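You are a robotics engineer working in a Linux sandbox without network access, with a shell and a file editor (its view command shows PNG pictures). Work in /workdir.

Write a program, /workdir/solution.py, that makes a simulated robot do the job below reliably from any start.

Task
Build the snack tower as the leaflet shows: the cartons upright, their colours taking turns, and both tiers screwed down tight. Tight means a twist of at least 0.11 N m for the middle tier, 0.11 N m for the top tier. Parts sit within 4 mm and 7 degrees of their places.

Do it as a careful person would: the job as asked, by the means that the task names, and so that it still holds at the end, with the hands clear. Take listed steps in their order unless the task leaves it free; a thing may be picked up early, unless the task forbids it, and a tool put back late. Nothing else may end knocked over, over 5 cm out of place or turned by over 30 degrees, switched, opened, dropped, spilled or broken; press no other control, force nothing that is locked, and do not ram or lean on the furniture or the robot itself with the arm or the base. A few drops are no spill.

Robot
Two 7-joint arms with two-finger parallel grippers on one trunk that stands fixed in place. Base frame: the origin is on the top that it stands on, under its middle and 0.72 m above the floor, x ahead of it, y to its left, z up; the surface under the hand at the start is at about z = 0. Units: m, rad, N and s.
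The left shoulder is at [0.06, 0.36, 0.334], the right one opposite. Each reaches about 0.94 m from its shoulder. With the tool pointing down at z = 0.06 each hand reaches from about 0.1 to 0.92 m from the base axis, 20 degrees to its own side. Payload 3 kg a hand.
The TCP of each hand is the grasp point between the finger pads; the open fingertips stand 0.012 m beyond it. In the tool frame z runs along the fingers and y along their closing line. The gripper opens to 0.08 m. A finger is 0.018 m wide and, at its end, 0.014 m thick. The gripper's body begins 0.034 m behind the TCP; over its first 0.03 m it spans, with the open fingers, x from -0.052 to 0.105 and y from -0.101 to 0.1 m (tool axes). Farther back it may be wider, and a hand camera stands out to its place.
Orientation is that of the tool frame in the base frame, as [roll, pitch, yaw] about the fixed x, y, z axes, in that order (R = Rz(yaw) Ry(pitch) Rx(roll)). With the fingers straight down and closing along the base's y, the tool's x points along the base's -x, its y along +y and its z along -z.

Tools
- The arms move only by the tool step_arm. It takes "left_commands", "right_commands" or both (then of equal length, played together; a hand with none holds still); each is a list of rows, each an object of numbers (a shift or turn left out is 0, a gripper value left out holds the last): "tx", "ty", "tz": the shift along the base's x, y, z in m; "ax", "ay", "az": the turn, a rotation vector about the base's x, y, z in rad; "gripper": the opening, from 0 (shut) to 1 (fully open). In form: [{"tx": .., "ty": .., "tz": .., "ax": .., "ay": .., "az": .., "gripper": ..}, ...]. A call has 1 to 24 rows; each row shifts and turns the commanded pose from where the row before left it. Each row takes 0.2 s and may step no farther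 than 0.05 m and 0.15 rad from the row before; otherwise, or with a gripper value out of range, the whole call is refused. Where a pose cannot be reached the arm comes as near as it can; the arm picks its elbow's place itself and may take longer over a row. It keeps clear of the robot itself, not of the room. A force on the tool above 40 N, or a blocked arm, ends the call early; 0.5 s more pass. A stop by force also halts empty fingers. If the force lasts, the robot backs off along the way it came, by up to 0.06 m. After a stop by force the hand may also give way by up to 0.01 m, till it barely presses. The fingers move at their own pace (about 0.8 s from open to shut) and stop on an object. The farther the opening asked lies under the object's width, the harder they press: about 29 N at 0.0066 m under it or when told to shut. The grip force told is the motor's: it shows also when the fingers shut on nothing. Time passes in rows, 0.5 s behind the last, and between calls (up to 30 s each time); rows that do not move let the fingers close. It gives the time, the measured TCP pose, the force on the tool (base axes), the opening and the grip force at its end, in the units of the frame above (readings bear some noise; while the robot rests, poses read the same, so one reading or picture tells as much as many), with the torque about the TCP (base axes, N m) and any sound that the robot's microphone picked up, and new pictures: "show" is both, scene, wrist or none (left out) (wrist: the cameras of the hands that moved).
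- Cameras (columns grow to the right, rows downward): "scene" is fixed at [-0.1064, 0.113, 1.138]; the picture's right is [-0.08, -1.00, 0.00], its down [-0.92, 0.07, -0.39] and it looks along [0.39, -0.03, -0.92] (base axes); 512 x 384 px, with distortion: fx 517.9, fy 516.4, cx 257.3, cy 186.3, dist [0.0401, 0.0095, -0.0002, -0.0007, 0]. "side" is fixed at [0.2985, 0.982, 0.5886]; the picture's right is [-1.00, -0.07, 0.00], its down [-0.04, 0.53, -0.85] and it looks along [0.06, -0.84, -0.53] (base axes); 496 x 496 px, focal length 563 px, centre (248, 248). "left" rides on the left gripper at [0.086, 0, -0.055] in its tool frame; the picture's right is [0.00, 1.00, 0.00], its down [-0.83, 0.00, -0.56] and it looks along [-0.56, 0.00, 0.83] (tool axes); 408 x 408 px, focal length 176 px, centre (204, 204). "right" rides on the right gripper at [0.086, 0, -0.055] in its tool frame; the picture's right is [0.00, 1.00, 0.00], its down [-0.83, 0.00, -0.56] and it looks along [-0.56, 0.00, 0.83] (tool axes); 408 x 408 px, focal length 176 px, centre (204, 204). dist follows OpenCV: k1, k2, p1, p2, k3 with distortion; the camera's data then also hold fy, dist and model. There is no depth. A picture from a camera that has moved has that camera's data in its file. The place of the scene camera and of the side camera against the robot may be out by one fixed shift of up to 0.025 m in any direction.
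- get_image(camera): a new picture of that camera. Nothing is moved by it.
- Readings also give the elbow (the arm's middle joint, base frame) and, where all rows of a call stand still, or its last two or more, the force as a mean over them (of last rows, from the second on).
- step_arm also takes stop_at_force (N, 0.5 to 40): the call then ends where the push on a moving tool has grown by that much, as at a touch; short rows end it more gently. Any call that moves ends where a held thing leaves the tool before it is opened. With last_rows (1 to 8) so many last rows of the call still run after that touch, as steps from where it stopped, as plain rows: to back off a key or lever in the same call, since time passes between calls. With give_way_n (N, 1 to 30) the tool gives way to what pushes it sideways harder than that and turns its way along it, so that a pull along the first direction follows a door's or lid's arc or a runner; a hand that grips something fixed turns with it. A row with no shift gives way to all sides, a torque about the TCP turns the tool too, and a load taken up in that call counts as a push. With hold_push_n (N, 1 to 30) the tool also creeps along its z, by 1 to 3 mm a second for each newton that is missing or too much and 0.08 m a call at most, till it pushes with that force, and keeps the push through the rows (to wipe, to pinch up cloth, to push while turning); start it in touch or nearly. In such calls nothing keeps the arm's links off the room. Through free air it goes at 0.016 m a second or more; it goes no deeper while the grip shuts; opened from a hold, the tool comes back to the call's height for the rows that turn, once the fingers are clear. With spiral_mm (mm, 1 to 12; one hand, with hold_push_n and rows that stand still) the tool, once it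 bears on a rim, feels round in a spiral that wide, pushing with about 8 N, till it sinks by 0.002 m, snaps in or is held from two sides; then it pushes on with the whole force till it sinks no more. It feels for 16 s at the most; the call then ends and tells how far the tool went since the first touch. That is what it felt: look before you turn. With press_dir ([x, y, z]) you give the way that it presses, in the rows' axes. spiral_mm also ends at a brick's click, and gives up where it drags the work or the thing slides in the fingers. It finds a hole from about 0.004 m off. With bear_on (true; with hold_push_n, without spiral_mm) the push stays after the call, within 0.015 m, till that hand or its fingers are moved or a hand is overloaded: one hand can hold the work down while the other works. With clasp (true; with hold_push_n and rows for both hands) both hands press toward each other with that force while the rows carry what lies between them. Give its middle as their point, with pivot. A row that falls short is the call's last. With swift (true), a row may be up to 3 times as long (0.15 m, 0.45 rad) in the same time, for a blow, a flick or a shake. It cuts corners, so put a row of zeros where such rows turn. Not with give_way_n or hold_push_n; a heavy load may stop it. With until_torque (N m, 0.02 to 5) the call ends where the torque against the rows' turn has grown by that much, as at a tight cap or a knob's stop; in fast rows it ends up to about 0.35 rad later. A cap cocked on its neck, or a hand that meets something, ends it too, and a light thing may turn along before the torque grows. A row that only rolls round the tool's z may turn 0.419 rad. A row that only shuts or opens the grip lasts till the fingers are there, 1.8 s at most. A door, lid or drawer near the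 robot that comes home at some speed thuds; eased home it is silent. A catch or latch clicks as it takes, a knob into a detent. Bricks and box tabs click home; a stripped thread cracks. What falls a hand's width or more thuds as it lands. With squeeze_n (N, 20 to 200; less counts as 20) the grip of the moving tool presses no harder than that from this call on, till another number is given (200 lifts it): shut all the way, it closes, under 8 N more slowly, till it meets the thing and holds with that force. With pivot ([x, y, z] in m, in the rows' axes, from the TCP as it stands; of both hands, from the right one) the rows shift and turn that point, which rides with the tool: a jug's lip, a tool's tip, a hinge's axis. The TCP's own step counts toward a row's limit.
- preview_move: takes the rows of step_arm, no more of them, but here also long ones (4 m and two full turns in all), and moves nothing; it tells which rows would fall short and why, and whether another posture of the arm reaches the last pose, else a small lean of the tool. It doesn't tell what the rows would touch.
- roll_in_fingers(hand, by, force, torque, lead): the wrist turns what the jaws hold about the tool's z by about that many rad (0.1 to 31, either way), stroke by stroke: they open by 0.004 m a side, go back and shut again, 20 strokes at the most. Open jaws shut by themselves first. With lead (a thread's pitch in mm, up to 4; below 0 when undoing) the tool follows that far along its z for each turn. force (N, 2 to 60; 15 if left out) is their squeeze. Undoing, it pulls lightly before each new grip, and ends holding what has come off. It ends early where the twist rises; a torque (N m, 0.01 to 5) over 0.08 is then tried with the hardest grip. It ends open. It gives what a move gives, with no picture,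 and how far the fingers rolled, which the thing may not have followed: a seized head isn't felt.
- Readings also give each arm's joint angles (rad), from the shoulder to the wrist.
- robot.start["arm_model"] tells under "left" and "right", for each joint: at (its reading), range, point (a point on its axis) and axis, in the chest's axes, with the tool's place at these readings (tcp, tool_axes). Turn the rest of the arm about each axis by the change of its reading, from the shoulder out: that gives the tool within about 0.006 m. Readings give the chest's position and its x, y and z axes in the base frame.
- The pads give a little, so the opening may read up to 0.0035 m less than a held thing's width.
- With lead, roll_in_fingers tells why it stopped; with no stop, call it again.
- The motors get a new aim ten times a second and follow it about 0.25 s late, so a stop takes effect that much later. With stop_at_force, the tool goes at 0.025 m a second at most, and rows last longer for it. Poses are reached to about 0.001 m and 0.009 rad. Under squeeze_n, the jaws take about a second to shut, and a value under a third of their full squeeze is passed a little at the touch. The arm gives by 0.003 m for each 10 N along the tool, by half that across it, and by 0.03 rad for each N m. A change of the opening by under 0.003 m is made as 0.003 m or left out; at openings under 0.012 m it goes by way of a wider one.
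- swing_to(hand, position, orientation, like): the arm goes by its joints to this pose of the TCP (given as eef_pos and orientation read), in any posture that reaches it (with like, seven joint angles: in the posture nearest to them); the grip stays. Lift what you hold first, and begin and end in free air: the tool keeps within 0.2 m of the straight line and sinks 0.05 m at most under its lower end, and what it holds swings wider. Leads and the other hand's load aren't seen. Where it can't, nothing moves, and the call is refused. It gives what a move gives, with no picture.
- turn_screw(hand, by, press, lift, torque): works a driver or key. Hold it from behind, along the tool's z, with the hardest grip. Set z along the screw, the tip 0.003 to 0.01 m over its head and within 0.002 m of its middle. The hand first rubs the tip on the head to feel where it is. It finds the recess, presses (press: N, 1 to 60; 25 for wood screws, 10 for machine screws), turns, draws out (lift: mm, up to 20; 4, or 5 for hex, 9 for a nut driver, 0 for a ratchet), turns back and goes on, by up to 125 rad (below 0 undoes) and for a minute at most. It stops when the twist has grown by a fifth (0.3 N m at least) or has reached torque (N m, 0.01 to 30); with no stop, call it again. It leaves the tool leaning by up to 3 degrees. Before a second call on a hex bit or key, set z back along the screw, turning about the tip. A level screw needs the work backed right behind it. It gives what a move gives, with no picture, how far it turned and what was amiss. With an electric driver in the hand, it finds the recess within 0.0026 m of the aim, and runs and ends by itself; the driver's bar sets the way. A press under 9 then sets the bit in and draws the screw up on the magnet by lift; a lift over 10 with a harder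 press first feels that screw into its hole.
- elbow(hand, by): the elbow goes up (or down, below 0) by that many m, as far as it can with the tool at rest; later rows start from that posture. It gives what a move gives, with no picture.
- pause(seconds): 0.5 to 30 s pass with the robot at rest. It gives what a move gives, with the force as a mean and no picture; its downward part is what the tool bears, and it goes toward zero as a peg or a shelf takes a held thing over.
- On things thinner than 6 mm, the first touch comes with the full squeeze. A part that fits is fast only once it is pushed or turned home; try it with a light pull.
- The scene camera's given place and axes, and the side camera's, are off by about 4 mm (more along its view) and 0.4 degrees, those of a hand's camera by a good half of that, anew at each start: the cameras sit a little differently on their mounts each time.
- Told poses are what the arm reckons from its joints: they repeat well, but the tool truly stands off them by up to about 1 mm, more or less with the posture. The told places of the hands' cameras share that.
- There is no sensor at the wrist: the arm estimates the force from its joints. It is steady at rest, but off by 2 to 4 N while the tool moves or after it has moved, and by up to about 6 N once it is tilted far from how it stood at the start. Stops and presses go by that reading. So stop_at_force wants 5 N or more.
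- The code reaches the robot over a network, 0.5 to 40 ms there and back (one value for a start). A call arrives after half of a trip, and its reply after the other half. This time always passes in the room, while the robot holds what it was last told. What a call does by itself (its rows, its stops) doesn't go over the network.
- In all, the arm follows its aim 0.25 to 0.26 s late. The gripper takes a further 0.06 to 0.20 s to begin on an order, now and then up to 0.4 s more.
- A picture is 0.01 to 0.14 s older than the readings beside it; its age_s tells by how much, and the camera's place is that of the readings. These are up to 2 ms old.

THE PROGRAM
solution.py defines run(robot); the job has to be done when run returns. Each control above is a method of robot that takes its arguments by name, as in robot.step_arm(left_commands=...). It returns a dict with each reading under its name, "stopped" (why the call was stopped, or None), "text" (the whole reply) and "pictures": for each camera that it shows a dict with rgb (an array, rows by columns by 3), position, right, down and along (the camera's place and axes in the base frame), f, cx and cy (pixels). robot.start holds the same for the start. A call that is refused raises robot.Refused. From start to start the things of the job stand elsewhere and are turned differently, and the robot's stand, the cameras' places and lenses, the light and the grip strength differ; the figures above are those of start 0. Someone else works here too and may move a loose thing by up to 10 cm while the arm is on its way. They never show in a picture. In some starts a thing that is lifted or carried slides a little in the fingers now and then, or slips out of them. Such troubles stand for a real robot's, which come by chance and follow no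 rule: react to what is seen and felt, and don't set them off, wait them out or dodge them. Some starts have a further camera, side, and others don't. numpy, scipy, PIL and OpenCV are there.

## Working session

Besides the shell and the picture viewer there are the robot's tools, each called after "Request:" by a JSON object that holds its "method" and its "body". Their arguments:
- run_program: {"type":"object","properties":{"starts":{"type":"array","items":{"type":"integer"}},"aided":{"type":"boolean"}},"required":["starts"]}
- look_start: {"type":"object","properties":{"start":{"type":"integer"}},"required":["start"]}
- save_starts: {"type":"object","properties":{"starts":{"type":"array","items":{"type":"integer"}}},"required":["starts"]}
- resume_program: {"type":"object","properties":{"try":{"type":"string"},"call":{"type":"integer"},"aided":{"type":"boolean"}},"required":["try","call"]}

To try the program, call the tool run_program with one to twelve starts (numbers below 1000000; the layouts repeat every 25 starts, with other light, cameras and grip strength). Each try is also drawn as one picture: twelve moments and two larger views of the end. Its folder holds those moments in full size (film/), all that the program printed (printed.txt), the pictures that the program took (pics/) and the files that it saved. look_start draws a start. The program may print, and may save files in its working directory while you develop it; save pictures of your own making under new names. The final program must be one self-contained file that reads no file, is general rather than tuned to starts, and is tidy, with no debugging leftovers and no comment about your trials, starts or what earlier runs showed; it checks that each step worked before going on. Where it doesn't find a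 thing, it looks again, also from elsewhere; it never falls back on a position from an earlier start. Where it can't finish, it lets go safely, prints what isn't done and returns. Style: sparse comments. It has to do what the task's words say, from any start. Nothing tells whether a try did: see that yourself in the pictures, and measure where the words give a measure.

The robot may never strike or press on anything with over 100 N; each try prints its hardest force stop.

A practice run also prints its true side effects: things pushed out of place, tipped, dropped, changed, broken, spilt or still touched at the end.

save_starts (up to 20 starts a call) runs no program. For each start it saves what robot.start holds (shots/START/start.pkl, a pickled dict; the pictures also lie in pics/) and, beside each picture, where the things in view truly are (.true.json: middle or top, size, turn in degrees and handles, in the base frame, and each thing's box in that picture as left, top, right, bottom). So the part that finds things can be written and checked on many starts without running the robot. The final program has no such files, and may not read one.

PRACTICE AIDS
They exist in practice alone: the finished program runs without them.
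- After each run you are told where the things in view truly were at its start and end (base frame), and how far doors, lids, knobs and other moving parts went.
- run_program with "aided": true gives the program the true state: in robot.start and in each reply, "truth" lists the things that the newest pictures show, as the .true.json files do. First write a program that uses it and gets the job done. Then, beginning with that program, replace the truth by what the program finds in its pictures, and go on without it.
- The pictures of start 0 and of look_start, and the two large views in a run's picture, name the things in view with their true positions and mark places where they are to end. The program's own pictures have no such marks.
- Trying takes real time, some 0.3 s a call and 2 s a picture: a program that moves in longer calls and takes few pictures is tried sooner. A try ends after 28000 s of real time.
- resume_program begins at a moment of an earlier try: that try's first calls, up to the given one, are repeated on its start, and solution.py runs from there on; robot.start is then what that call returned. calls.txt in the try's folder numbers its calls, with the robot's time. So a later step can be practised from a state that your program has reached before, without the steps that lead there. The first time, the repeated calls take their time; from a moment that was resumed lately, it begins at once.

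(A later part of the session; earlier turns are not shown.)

```bash
cd /workdir && sed -n 161,345p runs/035_start159/out.txt | cut -c1-200
```

```text
MOVE aside pink[0.208 0.235 0.019] lean 90 -> [0.38  0.343 0.027] lean 90 left cost 5.0 w56 tilt 40/40 [1.2s] real 469
   154 240.2 swin l dq 0.03 e(-0.0 0.1 0.0) q[ 0.6 -0.2  0.1  2.8  0.   1.2 -0. ] z143.0 w31.5 
   155 241.4 step l n1 g62.0 e(0.0 0.1 0.0|0.0 0.0 0.0) F[-4.0, -0.9, -0.7] Tz -0.03 z143.0 w62.5 
  look v56 0.1s pink q0.77 d(0.1 0.4 0.1|0.6 -0.7 -0.0) err(0.4 -0.5 0.2) tilt 90.5/90;
   157 245.6 step l n18 by(-0.2 0.6 -89.6|-0.2 0.1 -0.2) e(0.5 -1.2 -0.1|-0.0 -0.1 -0.1) F[-1.8, -1.4, 0.5] Tz -0.05 z53.3 w62.5 
  look v57 0.1s pink q0.80 d(0.1 0.3 0.2|1.0 -0.8 -0.1) err(0.5 -0.2 0.5) tilt 91.7/90;
   159 248.7 step l n12 by(-13.0 11.5 -18.9|0.0 0.1 0.0) e(-0.7 0.2 -0.6|-0.0 -0.1 -0.0) F[-2.8, 0.5, 0.6] Tz 0.15 z33.8 w62.5 
   160 249.6 step l n1 g0.0 e(0.1 -0.1 -0.2|0.0 0.0 0.0) F[-3.2, 0.7, 1.0] Tz 0.14 z33.6 w55.0 
   161 250.7 step l n3 by(0.0 0.0 26.0|0.0 0.0 0.0) e(-0.3 -0.2 0.4|0.0 0.0 0.0) F[-2.7, -0.8, -0.8] Tz -0.06 z60.0 w55.0 
   162 252.0 swin l dq 0.04 e(-0.3 0.1 0.1) q[ 0.6 -0.2  0.1  2.8  0.   1.2 -0. ] z149.9 w55.0 
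  look v58 0.9s hold q0.63 (-0.3 0.2 -0.3|-0.4 -0.3 0.2) err(0.4 -0.7 -0.7) tilt 89.5/90;
 PUT aside pink[0.209 0.234 0.135] lean 90 -> [0.38  0.343 0.027] lean 90 left cost 3.7 w56 tilt 40 [0.1s]
   164 254.6 swin l dq 0.00 e(0.2 0.3 0.0) q[ 0.   0.1 -0.   2.5  0.   1.3  0. ] z157.6 w55.0 
  look v59 0.1s hold q0.76 (-0.1 -0.4 -0.5|-0.2 -0.3 0.1) err(0.4 -1.1 -0.3) tilt 89.9/90;
   166 258.8 step l n18 by(-0.3 0.4 -89.0|0.1 0.3 -0.2) e(0.2 -0.8 0.7|0.3 0.1 0.1) F[-3.1, -1.4, -0.4] Tz 0.23 z69.3 w55.0 
  look v60 0.1s hold q0.71 (-0.2 -0.2 -0.4|-0.3 -0.2 0.1) err(0.4 -0.8 -0.6) tilt 90.4/91;
   168 260.3 step l n4 by(-0.4 0.3 -21.7|-0.4 -0.1 -0.1) e(0.1 -0.3 0.4|-0.1 -0.1 0.1) F[-1.4, 0.0, -0.1] Tz 0.22 z48.0 w55.0 
   169 261.6 step l n4 by(-0.1 0.3 -5.4|0.1 0.1 -0.1) e(-0.5 0.5 -0.5|-0.1 0.1 -0.3) F[-2.2, -0.4, -0.5] Tz 0.18 z42.1 w55.0 
  look v61 0.1s hold q0.75 (-0.4 0.0 -0.1|-0.4 -0.2 0.5) err(0.1 -1.0 -0.4) tilt 89.8/90;
   171 262.6 step l n1 g65.0 e(0.1 -0.3 0.5|-0.0 -0.1 0.0) F[-1.1, -0.1, -0.3] Tz 0.12 z42.6 w65.1 
   172 263.8 step l n3 by(16.2 0.1 19.1|0.0 0.0 0.0) e(0.5 0.6 -0.1|0.0 0.0 0.0) F[-3.2, -0.3, -0.7] Tz 0.1 z61.6 w65.1 
   173 264.9 swin l dq 0.00 e(-0.2 -0.2 0.6) q[ 0.   0.1 -0.   2.4  0.   1.3  0. ] z151.9 w65.1 
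  look v62 0.1s pink q0.93 d(-0.6 -0.3 0.7|2.4 0.1 0.2) err(0.3 -0.7 0.7) tilt 92.1/90;
MOVE aside teal[0.191 0.272 0.011] lean 90 -> [0.3   0.223 0.019] lean 90 left cost 6.8 w48 tilt 40/40 [1.0s] real 528
   175 267.4 swin l dq 0.00 e(-0.1 0.3 0.5) q[ 0.  -0.1 -0.   2.3  0.   1.7  0. ] z292.1 w65.1 
   176 269.7 swin l dq 0.05 e(0.1 0.1 0.4) q[-0.9  0.7  0.9  2.6 -0.2  1.7  0.7] z130.8 w65.1 
   177 272.2 swin l dq 0.04 e(-0.3 0.3 -0.2) q[-2.1  1.5  1.9  2.8 -0.4  1.7  1.5] z270.0 w65.1 
   REFUSED [-2.03  1.53  1.4   2.87 -0.95  1.64  1.44] it found no way there; nothing moved
   178 273.4 swin l dq 0.06 e(0.3 0.1 0.5) q[-2.   1.5  1.7  2.9 -0.7  1.7  1.4] z199.6 w65.1 
   REFUSED [-2.03  1.53  1.4   2.87 -0.95  1.64  1.44] it found no way there; nothing moved
   179 274.3 swin l dq 0.07 e(0.1 -0.1 -0.6) q[-2.   1.5  1.5  2.9 -0.8  1.6  1.4] z163.7 w65.1 
   REFUSED [-2.03  1.53  1.4   2.87 -0.95  1.64  1.44] it found no way there; nothing moved
   180 275.8 step l n3 by(-6.1 -3.7 -33.1|0.1 0.2 -0.8) e(-0.4 0.7 0.7|-0.1 0.1 -0.4) F[-1.4, -3.1, -2.2] Tz 0.12 z131.3 w65.1 
   181 276.8 step l n1 g54.0 e(0.0 0.0 0.0|-0.0 0.0 0.1) F[-1.2, -0.9, -1.6] Tz 0.23 z131.3 w54.1 
  look v63 0.1s teal q0.92 d(0.1 0.1 0.1|1.0 0.6 -0.1) err(0.2 -0.6 0.2) tilt 90.1/90;
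   183 281.9 step l n19 by(-5.2 -1.3 -90.1|0.8 -5.8 3.0) e(0.0 -1.3 1.1|0.2 0.1 -0.2) F[-1.3, 0.5, -0.8] Tz 0.33 z42.3 w54.1 
   REFUSED [-2.05  1.49  1.09  2.88 -1.32  1.46  1.38] it found no way there; nothing moved
   REFUSED [-1.79  1.03  1.1   2.93 -0.91  1.06  1.11] it found no way there; nothing moved
   REFUSED [-1.66  0.8   1.11  2.96 -0.7   0.87  0.98] it found no way there; nothing moved
   184 283.2 step l n3 by(-19.4 -13.8 8.2|-4.8 4.7 -1.7) e(-0.4 -0.0 -0.3|-0.0 -0.3 0.5) F[-1.1, -0.6, -0.7] Tz 0.19 z50.2 w54.1 
   REFUSED [-1.79  1.03  1.1   2.93 -0.91  1.06  1.11] it found no way there; nothing moved
   185 283.9 step l n1 by(-6.0 -3.2 4.2|-1.7 1.3 -2.0) e(0.4 0.1 0.3|0.1 0.0 0.0) F[-3.2, 0.3, -1.8] Tz 0.38 z54.7 w54.1 
   REFUSED [-2.05  1.49  1.09  2.88 -1.32  1.46  1.38] it found no way there; nothing moved
   REFUSED [-1.92  1.26  1.1   2.91 -1.11  1.26  1.25] it found no way there; nothing moved
   186 284.7 step l n1 by(5.9 5.3 -3.9|1.5 -2.0 0.2) e(-0.2 -0.2 0.5|-0.2 0.5 -0.2) F[-1.4, -1.2, -2.0] Tz 0.4 z51.3 w54.1 
   REFUSED [-2.05  1.49  1.09  2.88 -1.32  1.46  1.38] it found no way there; nothing moved
   187 285.9 step l n3 by(19.7 13.1 -10.1|4.9 -4.4 3.4) e(0.2 0.6 -0.3|0.1 -0.3 0.2) F[-0.7, -1.9, -1.9] Tz 0.19 z40.9 w54.1 
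  look v64 0.1s teal q0.92 d(0.0 0.0 0.0|0.0 0.0 0.0) err(56.2 23.4 0.2) tilt 90.1/90; DOUBT teal[0.19 0.27 0.01]
SETBACK things are not where they were
   189 287.6 swin l dq 0.04 e(-0.1 0.2 -0.3) q[-1.8  0.8  1.4  2.9 -0.5  1.1  1. ] z99.6 w54.1 
   190 289.6 swin l dq 0.05 e(-0.5 -0.3 -0.4) q[-1.   0.4  0.9  2.9 -0.4  1.1  0.5] z60.8 w54.1 
   191 291.5 swin l dq 0.07 e(0.3 -0.6 0.6) q[-0.4  0.   0.5  2.8 -0.5  1.2  0.2] z115.6 w54.1 
   192 294.5 swin l dq 0.04 e(-0.5 -0.1 0.4) q[ 1.1 -0.8 -0.4  2.7 -0.4  1.2 -0.6] z302.5 w54.1 
   193 295.9 swin l dq 0.06 e(0.4 0.1 0.1) q[ 1.1 -0.4 -0.6  2.9 -0.5  0.8 -0.6] z162.5 w54.1 
  look v65 0.1s DOUBT teal[0.19 0.27 0.01]
   195 300.0 swin l dq 0.02 e(-0.2 -0.3 0.1) q[ 1.2 -0.5 -0.6  2.9 -0.4  1.  -2.9] z180.5 w54.1 
  look v66 0.1s DOUBT teal[0.19 0.27 0.01]
   197 305.1 swin l dq 0.08 e(-0.5 0.2 -0.1) q[ 1.3 -0.5 -0.6  2.9 -0.3  1.3  0.2] z166.9 w54.1 
  look v67 0.1s DOUBT teal[0.19 0.27 0.01]
 FOUND [0.5s] teal[0.13 0.25 0.01] q0.87 missing {}
MOVE push teal[0.135 0.248 0.011] lean 90 -> [0.07  0.201 0.011] lean 90 right cost 11.7 w0 tilt 28/28 [14.4s] real 603
   199 322.9 swin l dq 0.00 e(-0.0 -0.0 0.4) q[ 0.  -0.7  0.   1.9 -0.   1.6  0.2] z686.1 w54.1 
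   200 325.6 swin r dq 0.02 e(-0.3 -0.8 -0.1) q[ 0.3  0.1  0.4  1.8 -0.   1.3 -0.9] z411.6 w31.5 
   201 327.5 swin r dq 0.01 e(-0.0 -1.1 -0.2) q[ 0.6  0.8  0.8  1.7 -0.1  0.9 -1. ] z133.3 w31.5 
   202 329.8 step r n1 g0.0 e(0.1 1.3 0.2|-0.1 -0.1 0.0) F[-0.3, 0.6, 1.0] Tz -0.05 z133.5 w0.0 
  look v68 0.1s teal q0.88 d(0.4 0.2 0.2|0.1 -0.1 -0.0) err(0.3 -0.4 0.1) tilt 90.0/90;
   204 334.2 step r n19 by(0.0 -0.4 -90.1|-0.1 0.1 -0.1) e(-0.0 0.2 0.5|0.1 -0.1 0.2) F[-0.8, 0.3, -0.4] Tz -0.07 z43.9 w0.0 
  look v69 0.1s teal q0.85 d(-0.1 0.1 -0.1|-0.1 0.1 0.1) err(0.2 -0.3 -0.0) tilt 89.9/90;
   206 336.5 step r n8 by(-6.9 0.6 -13.9|-0.2 0.0 -0.0) e(-0.4 0.2 0.2|-0.3 -0.3 0.0) F[-1.2, 0.1, 0.2] Tz 0.06 z30.2 w0.0 
   207 341.0 step r n24 by(-67.3 -49.9 -0.2|0.3 0.3 -0.0) e(15.1 9.7 0.1|0.2 -0.0 -0.1) F[-0.7, 1.5, -0.7] Tz 0.17 z30.1 w0.0 
   208 341.8 step r n1 by(3.2 2.4 0.0|0.0 0.0 0.0) e(0.1 0.3 0.0|0.0 0.0 0.0) F[-1.3, 1.2, -0.3] Tz 0.16 z30.1 w0.0 
   209 342.5 step r n1 g0.0 e(0.0 -0.1 0.0|0.0 0.0 0.0) F[-1.3, 1.2, -0.4] Tz 0.17 z30.1 w0.0 
   210 343.4 step r n2 by(7.0 -0.9 13.2|0.0 0.0 0.0) e(0.2 -0.4 -0.2|0.0 0.0 0.1) F[-1.1, 1.1, -0.9] Tz 0.08 z43.1 w0.0 
   211 344.6 swin r dq 0.02 e(0.1 -0.6 -0.2) q[ 0.4  0.8  1.   2.  -0.2  0.8 -0.8] z132.9 w0.0 
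   212 346.2 swin r dq 0.01 e(-0.5 0.4 -0.1) q[ 0.8  0.6  0.6  2.  -0.1  0.8 -0.2] z98.2 w0.0 
   213 347.8 swin r dq 0.03 e(0.5 -0.5 0.4) q[1.1 0.3 0.2 2.1 0.  0.9 0.4] z162.8 w0.0 
  look v70 0.1s DOUBT teal[0.09 0.21 0.01]
   215 353.0 swin r dq 0.02 e(0.1 -0.1 -0.3) q[ 1.   0.3  0.2  2.1  0.1  1.  -2.7] z180.6 w0.0 
  look v71 0.1s DOUBT teal[0.09 0.21 0.01]
   217 356.4 swin r dq 0.01 e(0.2 -0.1 0.2) q[ 0.9  0.4  0.3  1.9  0.2  1.1 -1. ] z160.7 w0.0 
   218 359.9 swin r dq 0.01 e(-0.9 0.3 0.1) q[1.  1.2 0.3 0.8 0.3 1.4 1.1] z117.3 w0.0 
  look v72 0.1s DOUBT teal[0.09 0.21 0.01]
 FOUND [0.4s] teal[0.09 0.22 0.01] q0.87 missing {}
MOVE turn teal[0.091 0.221 0.011] lean 90 -> [0.091 0.221 0.011] lean 90 left cost 4.0 w48 tilt 10/10 [0.7s] real 671
   220 364.1 swin r dq 0.02 e(-0.5 1.1 0.1) q[0.5 0.3 0.1 1.3 0.1 1.5 0.7] z491.6 w0.0 
   221 366.3 swin r dq 0.01 e(-0.2 -0.0 0.0) q[-0.  -0.7  0.   1.8  0.   1.6  0.3] z686.6 w0.0 
SETBACK no free way
MOVE push teal[0.091 0.221 0.011] lean 90 -> [0.065 0.206 0.011] lean 90 right cost 6.8 w0 tilt 20/20 [13.4s] real 693
   222 382.3 swin r dq 0.07 e(-0.6 1.4 -1.1) q[ 0.4 -0.1  0.3  2.   0.1  1.  -0.3] z430.6 w0.0 
   223 384.7 swin r dq 0.03 e(0.2 0.1 -0.1) q[ 0.9  0.5  0.5  2.1  0.1  0.3 -0.9] z132.3 w0.0 
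   224 385.5 step r n1 g0.0 e(0.1 0.1 0.1|0.0 0.0 0.0) F[-0.6, 0.2, -0.5] Tz 0.0 z132.4 w0.0 
  look v73 0.1s teal q0.88 d(0.1 0.1 -0.1|-0.0 -0.2 -0.1) err(-0.1 -0.5 0.1) tilt 90.3/90;
   226 389.9 step r n19 by(-0.2 -1.1 -90.3|-0.1 0.5 -0.1) e(-0.3 -1.4 -1.4|-0.1 0.1 -0.3) F[-1.3, 0.0, -0.2] Tz -0.05 z40.7 w0.0 
  look v74 0.1s teal q0.82 d(0.1 0.2 -0.2|-0.4 -0.1 -0.0) err(0.0 -0.3 -0.1) tilt 90.2/90;
   228 392.8 step r n11 by(-4.4 9.1 -22.2|0.1 0.0 0.3) e(1.3 -1.1 5.2|-0.1 -0.1 0.2) F[-1.2, 1.5, 0.3] Tz -0.17 z23.7 w0.0 
   229 394.1 step r n4 by(-1.3 1.1 -5.2|0.1 0.1 -0.2) e(0.3 -1.7 3.7|-0.1 -0.1 0.2) F[-1.3, 1.6, -0.1] Tz -0.23 z22.2 w0.0 
   230 394.8 step r n1 g0.0 e(0.1 0.0 0.1|0.0 0.0 0.0) F[-1.2, 1.5, -0.2] Tz -0.25 z22.3 w0.0 
   231 395.9 step r n3 by(4.5 -7.2 23.5|0.0 0.0 0.0) e(0.3 0.2 -0.0|-0.0 -0.0 -0.1) F[-0.8, 0.6, -0.1] Tz -0.1 z45.8 w0.0 
   232 397.0 swin r dq 0.02 e(-0.2 -0.1 -0.0) q[ 0.9  0.5  0.5  2.2  0.1  0.3 -0.9] z132.2 w0.0 
SETBACK the fingers met something
   233 398.9 swin r dq 0.01 e(-0.1 -0.3 0.5) q[ 0.8  0.3  0.4  2.3  0.4  0.7 -0.2] z121.9 w0.0 
   234 401.0 swin r dq 0.02 e(-0.1 -0.1 -0.0) q[0.9 0.6 0.2 1.7 0.5 1.1 0.8] z137.5 w0.0 
  look v75 0.1s
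MOVE push teal[0.091 0.222 0.011] lean 90 -> [0.062 0.213 0.011] lean 90 right cost 8.2 w0 tilt 44/44 [12.4s] real 746
   236 415.4 swin r dq 0.04 e(0.3 -0.3 -0.6) q[0.9 0.5 0.4 2.1 1.2 0.6 1.3] z130.1 w0.0 
   237 416.1 step r n1 g0.0 e(0.0 0.2 0.0|0.0 -0.0 0.3) F[-1.4, -0.2, -0.5] Tz 0.01 z130.1 w0.0 
  look v76 0.1s teal q0.89 d(0.0 -0.1 -0.1|-0.2 -0.0 0.0) err(0.1 -0.4 -0.2) tilt 90.1/90;
   239 420.3 step r n18 by(0.1 -0.0 -89.5|-1.0 0.1 0.4) e(0.0 0.3 0.1|-0.2 -0.1 0.1) F[-1.7, 0.5, -1.5] Tz 0.06 z40.7 w0.0 
  look v77 0.1s teal q0.89 d(0.1 -0.1 0.1|-0.1 -0.1 0.1) err(0.2 -0.5 -0.1) tilt 90.1/90;
   241 422.6 step r n8 by(-7.4 6.8 -10.6|0.1 0.0 -0.1) e(-0.4 -0.1 -0.6|-0.1 -0.0 0.1) F[-1.3, 0.8, -0.3] Tz -0.02 z29.5 w0.0 
   242 426.1 step r n15 by(-32.2 -9.6 0.6|0.1 0.0 -0.1) e(0.7 1.1 0.7|-0.1 -0.0 -0.4) F[-1.0, 0.3, -0.2] Tz -0.06 z30.8 w0.0 
   243 426.8 step r n1 by(3.8 1.1 0.0|0.0 0.0 0.0) e(-0.9 -1.0 0.0|0.0 0.0 0.0) F[-1.7, 0.2, -0.6] Tz -0.08 z30.8 w0.0 
   244 427.6 step r n1 g0.0 e(-0.1 -0.1 -0.1|0.0 0.0 0.0) F[-1.7, 0.2, -0.7] Tz -0.1 z30.7 w0.0 
   245 428.5 step r n2 by(7.5 -7.2 10.8|0.0 0.0 0.0) e(0.1 0.5 -0.4|0.0 0.0 0.0) F[-2.5, 0.5, -0.6] Tz -0.21 z41.1 w0.0 
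   246 429.6 swin r dq 0.01 e(0.2 -0.5 -0.4) q[0.9 0.4 0.4 2.2 1.3 0.5 1.3] z130.3 w0.0 
   247 431.0 swin r dq 0.01 e(0.4 -0.0 -0.1) q[1.  0.3 0.2 2.2 1.  0.6 1.1] z137.3 w0.0 
  look v78 0.1s DOUBT teal[0.06 0.21 0.01]
   249 433.0 swin r dq 0.00 e(0.2 -0.2 -0.9) q[0.9 0.7 0.3 1.6 0.4 1.2 0.9] z116.4 w0.0 
   250 434.9 swin r dq 0.01 e(0.1 -0.1 -0.8) q[1.  1.1 0.3 0.9 0.3 1.4 1.1] z116.6 w0.0 
  look v79 0.1s DOUBT teal[0.06 0.21 0.01]
   252 437.9 swin r dq 0.04 e(-0.2 -0.0 0.3) q[0.9 0.3 0.3 2.2 0.6 1.  0.7] z137.8 w0.0 
  look v80 0.1s DOUBT teal[0.06 0.21 0.01]
 FOUND [0.4s] teal[0.07 0.22 0.01] q0.91 missing {}
MOVE turn teal[0.075 0.217 0.011] lean 90 -> [0.075 0.217 0.011] lean 90 left cost 6.3 w48 tilt 20/20 [0.9s] real 788
   254 440.8 swin r dq 0.00 e(0.4 -0.7 -0.0) q[ 0.4 -0.2  0.1  2.   0.3  1.3  0.5] z423.0 w0.0 
   255 443.1 swin r dq 0.01 e(0.4 1.1 -0.2) q[-0.  -0.6  0.   1.8  0.   1.6  0.3] z686.2 w0.0 
SETBACK no free way
MOVE push teal[0.075 0.217 0.011] lean 90 -> [0.049 0.233 0.011] lean 90 right cost 8.2 w0 tilt 28/28 [13.9s] real 807
   256 460.6 swin r dq 0.03 e(-0.2 0.3 0.5) q[ 0.3 -0.1  0.3  2.  -0.9  0.7 -0.4] z469.1 w0.0 
   257 462.7 swin r dq 0.02 e(-0.1 -0.3 0.7) q[ 0.7  0.5  0.5  2.2 -1.9 -0.1 -1.2] z126.4 w0.0 
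   258 463.5 step r n1 g0.0 e(0.1 -0.1 -0.1|0.1 -0.1 -0.0) F[-0.1, 0.1, -0.7] Tz -0.09 z126.3 w0.0 
  look v81 0.1s teal q0.91 d(0.0 -0.1 0.1|-0.2 -0.1 -0.0) err(-0.1 -1.0 -0.3) tilt 90.0/90;
   260 467.9 step r n19 by(0.5 0.7 -90.3|-4.3 0.2 0.7) e(-0.4 -0.4 -1.3|-0.2 -0.0 0.1) F[-0.8, 1.1, -0.7] Tz -0.05 z34.7 w0.0 
  look v82 0.1s teal q0.90 d(-0.1 -0.1 0.1|-0.2 -0.1 -0.0) err(-0.2 -1.0 -0.2) tilt 90.0/90;
   262 470.2 step r n8 by(-1.3 7.5 -12.1|0.1 0.1 -0.1) e(0.1 -0.0 0.6|-0.1 -0.1 0.2) F[-1.5, 0.3, 0.0] Tz -0.25 z23.2 w0.0 
   263 473.7 step r n15 by(-29.1 17.8 -0.6|0.1 0.1 -0.2) e(0.7 0.3 -0.5|0.3 0.1 -0.3) F[-0.8, -0.2, -0.7] Tz -0.21 z22.1 w0.0 
   264 474.4 step r n1 by(3.4 -2.1 0.0|0.0 0.0 0.0) e(-0.7 0.2 -0.1|-0.0 -0.0 0.1) F[-1.6, 0.4, -0.2] Tz -0.16 z22.0 w0.0 
   265 475.2 step r n1 g0.0 e(0.3 0.0 0.1|0.0 0.0 -0.1) F[-1.5, 0.2, -0.2] Tz -0.15 z22.1 w0.0 
   266 476.1 step r n2 by(1.8 -6.9 13.2|0.0 0.0 0.0) e(-0.2 -0.5 -0.3|0.1 0.1 0.0) F[-1.0, -0.3, 0.2] Tz -0.28 z35.0 w0.0 
   267 477.3 swin r dq 0.06 e(0.2 -0.4 0.2) q[ 0.8  0.5  0.5  2.2 -1.8 -0.1 -1.2] z125.6 w0.0 
   268 479.8 swin r dq 0.01 e(0.2 -0.3 0.1) q[ 0.7  0.3  0.4  2.4 -0.7  0.3 -0.1] z122.7 w0.0 
   269 482.1 swin r dq 0.01 e(-0.2 0.2 0.5) q[0.9 0.6 0.3 1.8 0.4 1.1 0.9] z137.6 w0.0 
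  look v83 0.1s DOUBT teal[0.05 0.23 0.01]
   271 483.8 swin r dq 0.03 e(-0.3 -0.3 0.5) q[1.  0.3 0.2 2.2 0.6 1.  0.7] z138.0 w0.0 
  look v84 0.1s DOUBT teal[0.05 0.23 0.01]
   273 486.6 swin r dq 0.02 e(0.2 -0.4 -0.5) q[1.1 1.  0.1 1.  0.1 1.7 0.4] z116.6 w0.0 
  look v85 0.1s DOUBT teal[0.05 0.23 0.01]
 FOUND [0.4s] teal[0.06 0.23 0.01] q0.94 missing {}
MOVE push teal[0.061 0.23  0.011] lean 90 -> [0.033 0.242 0.011] lean 90 right cost 10.9 w0 tilt 44/44 [13.1s] real 866
   275 502.7 swin r dq 0.03 e(-0.4 -0.9 0.5) q[0.6 0.2 0.  1.4 0.1 1.7 0.4] z478.7 w0.0 
   276 505.5 swin r dq 0.00 e(0.6 -0.4 0.2) q[ 0.  -0.6  0.   1.8  0.1  1.7  0.4] z674.4 w0.0 
   277 508.1 swin r dq 0.01 e(0.0 -0.6 0.4) q[ 0.6 -0.2  0.1  2.1  0.9  1.1  0.4] z466.0 w0.0 
   278 510.0 swin r dq 0.03 e(-0.1 -0.4 0.5) q[1.2 0.3 0.2 2.3 1.7 0.5 0.3] z123.6 w0.0 
   279 510.8 step r n1 g0.0 e(0.1 0.1 0.1|0.0 0.0 0.0) F[-2.4, -0.1, -0.6] Tz -0.2 z123.7 w0.0 
  look v86 0.1s teal q0.95 d(0.1 -0.0 0.1|-0.2 -0.0 0.0) err(-0.3 -1.0 0.3) tilt 89.8/90;
   281 515.2 step r n19 by(0.6 0.2 -90.3|-1.6 0.4 0.5) e(-0.3 0.0 -0.9|-0.1 -0.0 0.1) F[-2.2, 0.7, -0.4] Tz -0.18 z32.5 w0.0 
  look v87 0.1s teal q0.93 d(0.1 -0.0 -0.2|-0.3 -0.2 0.1) err(-0.2 -1.0 0.1) tilt 89.8/90;
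   283 517.5 step r n8 by(-5.9 8.2 -10.0|0.1 0.0 -0.0) e(0.2 -0.6 -0.1|-0.2 -0.0 -0.0) F[-0.9, 0.4, -0.5] Tz -0.08 z22.4 w0.0 
   284 521.2 step r n15 by(-31.6 13.7 0.1|0.2 0.0 0.0) e(0.5 -0.2 0.0|0.3 0.2 -0.1) F[-1.1, 0.1, -0.7] Tz -0.15 z22.5 w0.0 
   285 522.6 step r n1 by(3.7 -1.5 0.0|0.0 0.0 0.0) e(-1.0 0.7 -1.2|0.0 0.0 0.0) F[-2.1, 0.0, -1.1] Tz -0.2 z21.3 w0.0 
   286 523.4 step r n1 g0.0 e(0.6 0.0 0.6|0.0 0.0 0.0) F[-2.1, -0.1, -1.3] Tz -0.22 z21.9 w0.0 
   287 524.3 step r n2 by(6.4 -8.3 10.7|0.0 0.0 0.0) e(-0.1 0.1 0.5|0.0 0.0 0.0) F[-2.3, 0.0, -1.1] Tz -0.22 z33.1 w0.0 
   288 525.6 swin r dq 0.00 e(0.5 -0.1 0.2) q[1.  0.3 0.4 2.4 1.7 0.5 0.3] z128.1 w0.0 
   289 527.6 swin r dq 0.01 e(0.0 -0.1 -0.6) q[0.8 0.5 0.3 2.1 0.9 0.6 1.1] z117.0 w0.0 
  look v88 0.1s DOUBT teal[0.03 0.24 0.01]
   291 529.1 swin r dq 0.01 e(-1.1 -0.1 0.7) q[0.9 0.4 0.3 2.2 0.6 0.9 0.8] z138.2 w0.0 
  look v89 0.1s DOUBT teal[0.03 0.24 0.01]
   293 530.9 swin r dq 0.01 e(-0.5 -0.3 -0.5) q[1.  0.3 0.2 2.2 0.  0.8 0.4] z142.2 w0.0 
  look v90 0.1s DOUBT teal[0.03 0.24 0.01]
 FOUND [0.5s] teal[0.04 0.24 0.01] q0.93 missing {}
MOVE turn teal[0.045 0.235 0.01 ] lean 90 -> [0.045 0.235 0.01 ] lean 90 left cost 6.0 w48 tilt 40/40 [1.6s] real 917
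   295 535.4 swin r dq 0.01 e(-0.2 0.9 -0.6) q[ 0.5 -0.2  0.1  2.   0.   1.2  0.4] z438.3 w0.0 
   296 536.9 swin r dq 0.01 e(-0.2 0.1 -0.3) q[-0.  -0.7  0.   1.9  0.   1.6  0.3] z686.0 w0.0 
   297 538.7 swin l dq 0.01 e(-0.3 0.3 0.2) q[-0.5 -0.2 -0.4  2.1  0.2  1.7 -0.2] z384.2 w54.1 
   298 540.4 swin l dq 0.01 e(-0.2 -0.4 -0.2) q[-1.   0.3 -0.8  2.4  0.4  1.8 -0.5] z189.1 w54.1 
   REFUSED [-1.57  0.9  -1.09  2.62  0.67  1.75 -0.91] it found no way there; nothing moved
   299 542.5 swin l dq 0.02 e(1.0 0.3 -0.2) q[-1.3  0.6 -0.9  2.5  0.5  1.8 -0.7] z122.0 w54.1 
   REFUSED [-1.57  0.9  -1.09  2.62  0.67  1.75 -0.91] it found no way there; nothing moved
   300 543.5 swin l dq 0.02 e(0.4 0.2 0.3) q[-1.4  0.7 -1.   2.6  0.6  1.7 -0.8] z104.0 w54.1 
   REFUSED [-1.57  0.9  -1.09  2.62  0.67  1.75 -0.91] it found no way there; nothing moved
   301 545.0 step l n6 by(-13.7 -64.6 -9.8|-2.8 2.9 14.5) e(12.9 61.7 9.0|2.9 -3.0 -13.7) F[-2.0, -0.2, 0.5] Tz 0.2 z103.2 w54.1 
   302 547.5 step l n10 by(-15.0 26.0 40.0|0.0 0.0 0.0) e(0.3 -0.4 0.1|-0.0 0.0 -0.1) F[-0.8, -0.1, 0.0] Tz 0.34 z143.3 w54.1 
SETBACK a swing fell short
MOVE push teal[0.045 0.235 0.01 ] lean 90 -> [0.074 0.241 0.01 ] lean 90 left cost 18.3 w0 tilt 44/44 [10.4s] real 945
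   303 560.0 swin l dq 0.05 e(0.2 -0.7 0.2) q[-2.2  1.  -1.5  2.8  0.8  1.5 -1.3] z122.7 w54.1 
```

```bash
cd /workdir && cat src/s7_scene.py | sed -n 1,260p
```

```text
# ---------------------------------------------------------------- the scene and what to do next

COUNTS = {'base': 1, 'hoop': 1, 'middle': 1, 'top': 1, 'holder': 1, 'parts board': 1, 'carton board': 1,
          'leaflet': 1, 'teal': 3, 'red': 3, 'pink': 2, 'yellow': 2, 'lollipop': 3, 'side table': 1}
# The parts of a step, what carries them, their seats on it, and how far above a seat they enter and are let go.
Step = namedtuple('Step', 'kinds carrier seats entry release')
STEPS = (Step(('red', 'teal'), 'base', raised(BASE_POCKETS, BIG[2] / 2), POCKET_DEPTH, 0.0),
         Step(('hoop',), 'base', around(6) @ at(z=0.032) @ rz(np.pi), 0.076, 0.0745),
         Step(('middle',), 'base', at(z=[BASE_SEAT]), SCREW, 0.0045),
         Step(('pink', 'yellow'), 'middle', raised(MIDDLE_POCKETS, SMALL[2] / 2), POCKET_DEPTH, 0.0),
         Step(('top',), 'middle', at(z=[MIDDLE_SEAT]), SCREW, 0.0045),
         Step(('lollipop',), 'top', raised(HOLES, STICK - HOLE_DEPTH), HOLE_DEPTH, 0.007))
STEP_OF = {kind: step for step in STEPS for kind in step.kinds}
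FLOORS = {'base': 0.0, 'middle': BASE_SEAT, 'top': BASE_SEAT + MIDDLE_SEAT}


def merged(things):
    """One shape of several things, in the frame of the first."""
    shape, edges, count = Shape(things[0].shape.solids), [], 0
    for thing in things:
        T, e = inv(things[0].T) @ thing.T, thing.shape.edges.copy()
        e['p'], e['owner'] = apply(T, e['p']), e['owner'] + count
        for name in ('tangent', 'a', 'b'):
            e[name] = e[name] @ axes(T).T
        edges.append(e)
        count += len(thing.shape.solids)
    shape.solids, shape.edges = moved(solids_of(things), inv(things[0].T)), np.concatenate(edges)
    shape.radius = norm(shape.edges['p']).max() + HEAD
    return shape


class Scene:
    def __init__(self):
        self.things, self.mishaps, self.far_edge = [], [], None

    def of(self, *kinds):
        return [thing for thing in self.things if thing.kind in kinds]

    def tower(self):
        return self.of('base') + [thing for thing in self.things if thing.seated]

    def shut_in(self):
        """The parts that a tier keeps in their places."""
        floors = [STEP_OF[tier.kind].carrier for tier in self.of(*TIERS) if tier.seated]
        return [thing for thing in self.of('hoop', *CARTONS) if thing.seated and STEP_OF[thing.kind].carrier in floors]

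    def loose(self, kinds=STEP_OF):
        return [thing for thing in self.of(*kinds) if not thing.seated and not thing.doubted]

    def in_doubt(self):
        return [thing for thing in self.things if thing.doubted]

    def missing(self):
        counts = {kind: count - sum(not thing.doubted for thing in self.of(kind)) for kind, count in COUNTS.items()}
        return {kind: count for kind, count in counts.items() if count}

    def undone(self, kind):
        return COUNTS[kind] - sum(thing.seated and thing.tight for thing in self.of(kind))

    def step(self):
        return next((step for step in STEPS if any(map(self.undone, step.kinds))), None)

    def due(self):
        return [thing for thing in self.of(*self.step().kinds) if not (thing.seated and thing.tight)] if self.step() else []

    def start_afresh(self):
        self.mishaps = []
        for thing in self.things:
            thing.times_set_aside = 0
        for thing in self.due():
            thing.lose()

    def solids(self, *without):
        return solids_of([thing for thing in self.things if thing not in without and not thing.doubted])

    def left_edge(self):
        if self.of('side table'):
            return self.of('side table')[0].T[1, 3]
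        ys = [thing.T[1, 3] for thing in self.things]
        return (max(ys) + min(ys) + TABLE_WIDTH) / 2

    def obstacles(self, *without):
        """What a hand has to keep clear of; lollipops in their holes give way a little."""
        things = [grown(thing.solids, -0.003 * (thing.seated and thing.kind == 'lollipop'))
                  for thing in self.things if thing not in without]
        return join(room_solids(self.far_edge, self.left_edge()), *things)

    def outlying(self, T):
        """How far a pose is beyond the part of the table that the hands reach well."""
        x, y = T[0, 3], self.left_edge() - T[1, 3]
        return max(0.16 - x, 0, x - self.far_edge + 0.12) + max(0.08 - y, 0, y - TABLE_WIDTH + 0.12)

    def ground(self, points):
        height = np.zeros(points.shape[:-1])
        for board in self.of('parts board', 'carton board'):
            local = np.abs((points - pos(board.T)) @ axes(board.T))
            height = np.maximum(height, BOARD * (local < board.shape.solids['half'][0])[..., :2].all(-1))
        return height

    # Keeping up with the pictures

    def candidates(self, kind, wanted, views):
        others, height = self.solids(), 0.07 * (1 + sum(thing.kind in FLOORS for thing in self.tower()))
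        if kind in CARTONS or kind == 'lollipop':
            return find_painted(kind, wanted, views, others, max(height, 0.14), self.free_seats(kind))
        if kind == 'hoop':
            return [find_hoop(views, others, self.free_seats(kind))]
        return [(find_round if kind in FLOORS else find_straight)(kind, views, others)]

    def find_missing(self, views, held=None):
        if len(self.tower()) > 1 and any(thing.doubted and thing.kind in FLOORS for thing in self.tower()):
            self.find_tower(views, outline_matches('base', views, join(), 0, [0], count=1)[0] @ around(60))
        for kind, wanted in self.missing().items():
            for thing in self.candidates(kind, wanted, views):
                if thing.quality > (0.45 if thing.shape.radius < 0.15 else 0.25):
                    self.add(thing)
        for thing in [thing for kind in STEP_OF for thing in self.loose([kind]) if thing is not held]:
            self.read_print(thing)
            self.try_seat(thing)

    def add(self, thing):
        """Takes in a thing that was found, in place of the nearest one of its kind that was in doubt."""
        stale = [old for old in self.of(thing.kind) if old.doubted]
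        if old := min(stale, key=lambda old: norm(pos(old.T - thing.T)), default=None):
            self.things.remove(old)
            thing.times_set_aside = old.times_set_aside
            if norm(pos(old.T - thing.T)) < 0.005:
                thing.false_alarms, thing.turned, thing.tight = old.false_alarms + 1, old.turned, old.tight
            for board in self.of('parts board') * (thing.kind == 'holder'):
                T = level(thing.T) @ inv(level(old.T)) @ board.T
                board.T = fit_pose(board.shape, T, thing.views, self.solids(board), (6, 4, 2.5), weight=LEVEL)[0]
        self.things.append(thing)

    def read_print(self, thing):
        if thing.kind in CARTONS:
            evidence = print_evidence(thing, thing.views, self.solids(thing)) + thing.right_way_up
            thing.T, thing.right_way_up = thing.T @ ry(np.pi * (evidence < 0)), min(abs(evidence), 0.15)

    def find_tower(self, views, guesses):
        tower = self.tower()
        shape, others = merged(tower), self.solids(*tower)
        views = best_views(views, pos(guesses[0]), 3)
        T = max((fit_pose(shape, T, views, others, (4, 2), weight=LEVEL) for T in guesses), key=lambda fit: fit[1])[0]
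        T, quality = fit_pose(shape, T, views, others, weight=LEVEL)
        if quality > 0.45:
            self.set_pose(tower[0], T)
            for thing in tower:
                thing.doubted, thing.views = False, list(views)

    def settle_tier(self, tier, view):
        """Finds how a tier and the tower under it are turned after the screwing."""
        seat = STEP_OF[tier.kind].seats[0]
        tier.seated, tier.views, tier.T = False, [view], self.carrier(tier.kind).T @ seat
        self.find_tower([view], self.of('base')[0].T @ rz(np.arange(-40, 11, 5) * DEG))
        for _ in range(2):
            tier.T = with_best_heading(tier)
            self.refine(tier, view)
        tier.seated, tier.T = True, placed(level(tier.T), pos(self.carrier(tier.kind).T @ seat))
        tier.tight = tier.tight and not tier.doubted

    def check(self, view, *without):
        """Doubts the things that a new view should show but doesn't."""
        for thing in self.things:
            lost = thing.doubted and not thing.views
            if lost or thing in (*without, *self.shut_in()) or thing.shape.radius > 0.15 or norm(pos(thing.T - view.T)) > 0.38:
                continue
            others = solids_of([other for other in self.things if other is not thing])
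            if edge_count(view, thing, others) > 0.2 * len(thing.shape.edges):
                quality = quality_at(thing.shape, thing.T, view, others)
                in_shade = thing.seated and not thing.doubted and outline_share(thing.shape, thing.T, view, others) > 0.18
                thing.false_alarms += thing.doubted and quality >= 0.55
                thing.doubted = quality < (0.55 if thing.doubted else 0.3 / 2 ** thing.false_alarms) and not in_shade
                thing.views = thing.views[-5:] + [view] * (quality > 0.45)

    def shows_tower(self, view):
        tower = self.tower()
        return quality_at(merged(tower), tower[0].T, view, self.solids(*tower)) > 0.27

    def resting_poses(self, thing, views):
        """A thing's pose put down on what is close under it; at a board's edge that is either of two levels."""
        main, ray = thing.solids[:1 + (thing.kind in FLOORS)], unit(pos(thing.T - views[-1].T))
        floors = np.unique(self.ground(pos(thing.T) + 0.008 * around(4)[:, :3, 0]))
        gaps = (main['T'][:, 2, 3] - extent(main, UP[None, None])[:, 0]).min() - floors
        gap = min([*gaps] + [off[2] for off in pos(thing.T - self.free_seats(thing.kind)) if norm(off) < 0.008], key=abs)
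        if len(gaps) > 1 and len(views) > 2 and abs(gap) < 0.005 and ray[2] < -0.5:
            return at(*np.outer(ray / ray[2], -gaps)) @ thing.T
        return [raised(thing.T, -gap)] if abs(gap) < 0.0035 else []

    def stick_down(self, T):
        """A lying lollipop's pose with its stick on the ground, if it is nearly so."""
        along = np.linspace(0.025, STICK, 9)
        stick = apply(T, np.outer(-along, UP))
        angle = ((stick[:, 2] - self.ground(stick) - 0.0018) / along).min()
        return nudged(T, np.r_[0, 0, 0, angle * unit(cross(T[:3, 2], UP))]) if abs(angle) < 0.14 and lean(T) > 1 else T

    def refine(self, thing, view=None):
        """Fits a thing to its views, to the latest alone if it has shifted since the others."""
        def fit(views, windows):
            if thing in self.tower():
                prior = raised(thing.T, FLOORS[thing.kind] - thing.T[2, 3])
                return fit_pose(thing.shape, thing.T, views, others, windows, prior, LEVEL)
            poses, spin = self.resting_poses(thing, views), 0.05
            if thing.kind == 'lollipop':
                poses, spin = map(self.stick_down, poses), (0.012, 0.012, 0.05)
            fits = [fit_pose(thing.shape, T, views, others, windows, T, spread_of((0.02, 0.02, 0.0005), spin)) for T in poses]
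            fits = fits or [fit_pose(thing.shape, thing.T, views, others, windows, thing.T, spread_of(0.005, 0.1))]
            return max(fits, key=lambda found: found[1])

        others = self.solids(thing)
        if view:
            shown, facing = edge_count(view, thing, others), edge_count(view, thing, join())
            if shown < max(20, 0.07 * len(thing.shape.edges)):
                return
            T, quality = fit([view], (7, 4, 2.5, 1.5))
            if shown < 0.7 * facing and 0.15 < quality < 0.55:
                return
            least = 0.53 if thing.kind == 'lollipop' and lean(T) > 1 and not thing.false_alarms else 0.4
            thing.doubted = quality < least and not (thing.seated and self.shows_tower(view))
            if quality < least:
                return
            thing.views = [old for old in thing.views if old is not view][-3:] + [view]
            if differ(T, thing.T, 0.0025, 0.08):
                common = fit(thing.views, (4, 2.5, 1.5))[0]
                if fit_pose(thing.shape, common, [view], others, (1.5,), weight=spread_of(0.0003, 0.005))[1] > quality - 0.07:
                    T = common
                else:
                    thing.views = [view]
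            self.set_pose(thing, T)
        T, thing.quality = fit(thing.views, (2.5, 1.5, 1.5))
        self.set_pose(thing, T)
        if thing.kind == 'hoop':
            thing.T = with_best_heading(thing)

    def set_pose(self, thing, T):
        if thing in self.tower():
            shift = raised(level(T), FLOORS[thing.kind] - T[2, 3]) @ inv(thing.T)
            for part in self.tower():
                part.T = shift @ part.T
        else:
            thing.T = level(T) if thing.kind not in CARTONS and lean(T) < 2 * DEG else T

    # Seats

    def carrier(self, kind):
        return self.of(STEP_OF[kind].carrier)[0]

    def free_seats(self, kind):
        """The seats that a kind of part may take next: colours take turns, and the bow goes before a red carton."""
        step = STEP_OF.get(kind)
        if not step or not any(thing.kind == step.carrier for thing in self.tower()):
            return np.zeros((0, 4, 4))
        seats = self.carrier(kind).T @ step.seats
        free = np.ones(len(seats), bool)
        for thing in self.tower():
            apart = np.arange(len(seats)) - norm(pos(seats @ at(y=-0.06 * (kind == 'hoop')) - thing.T)).argmin()
            if thing.kind in step.kinds:
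                free &= (apart != 0) & ((kind not in CARTONS) | (apart % 2 == (thing.kind != kind)))
            if (kind, thing.kind) == ('hoop', 'red'):
```

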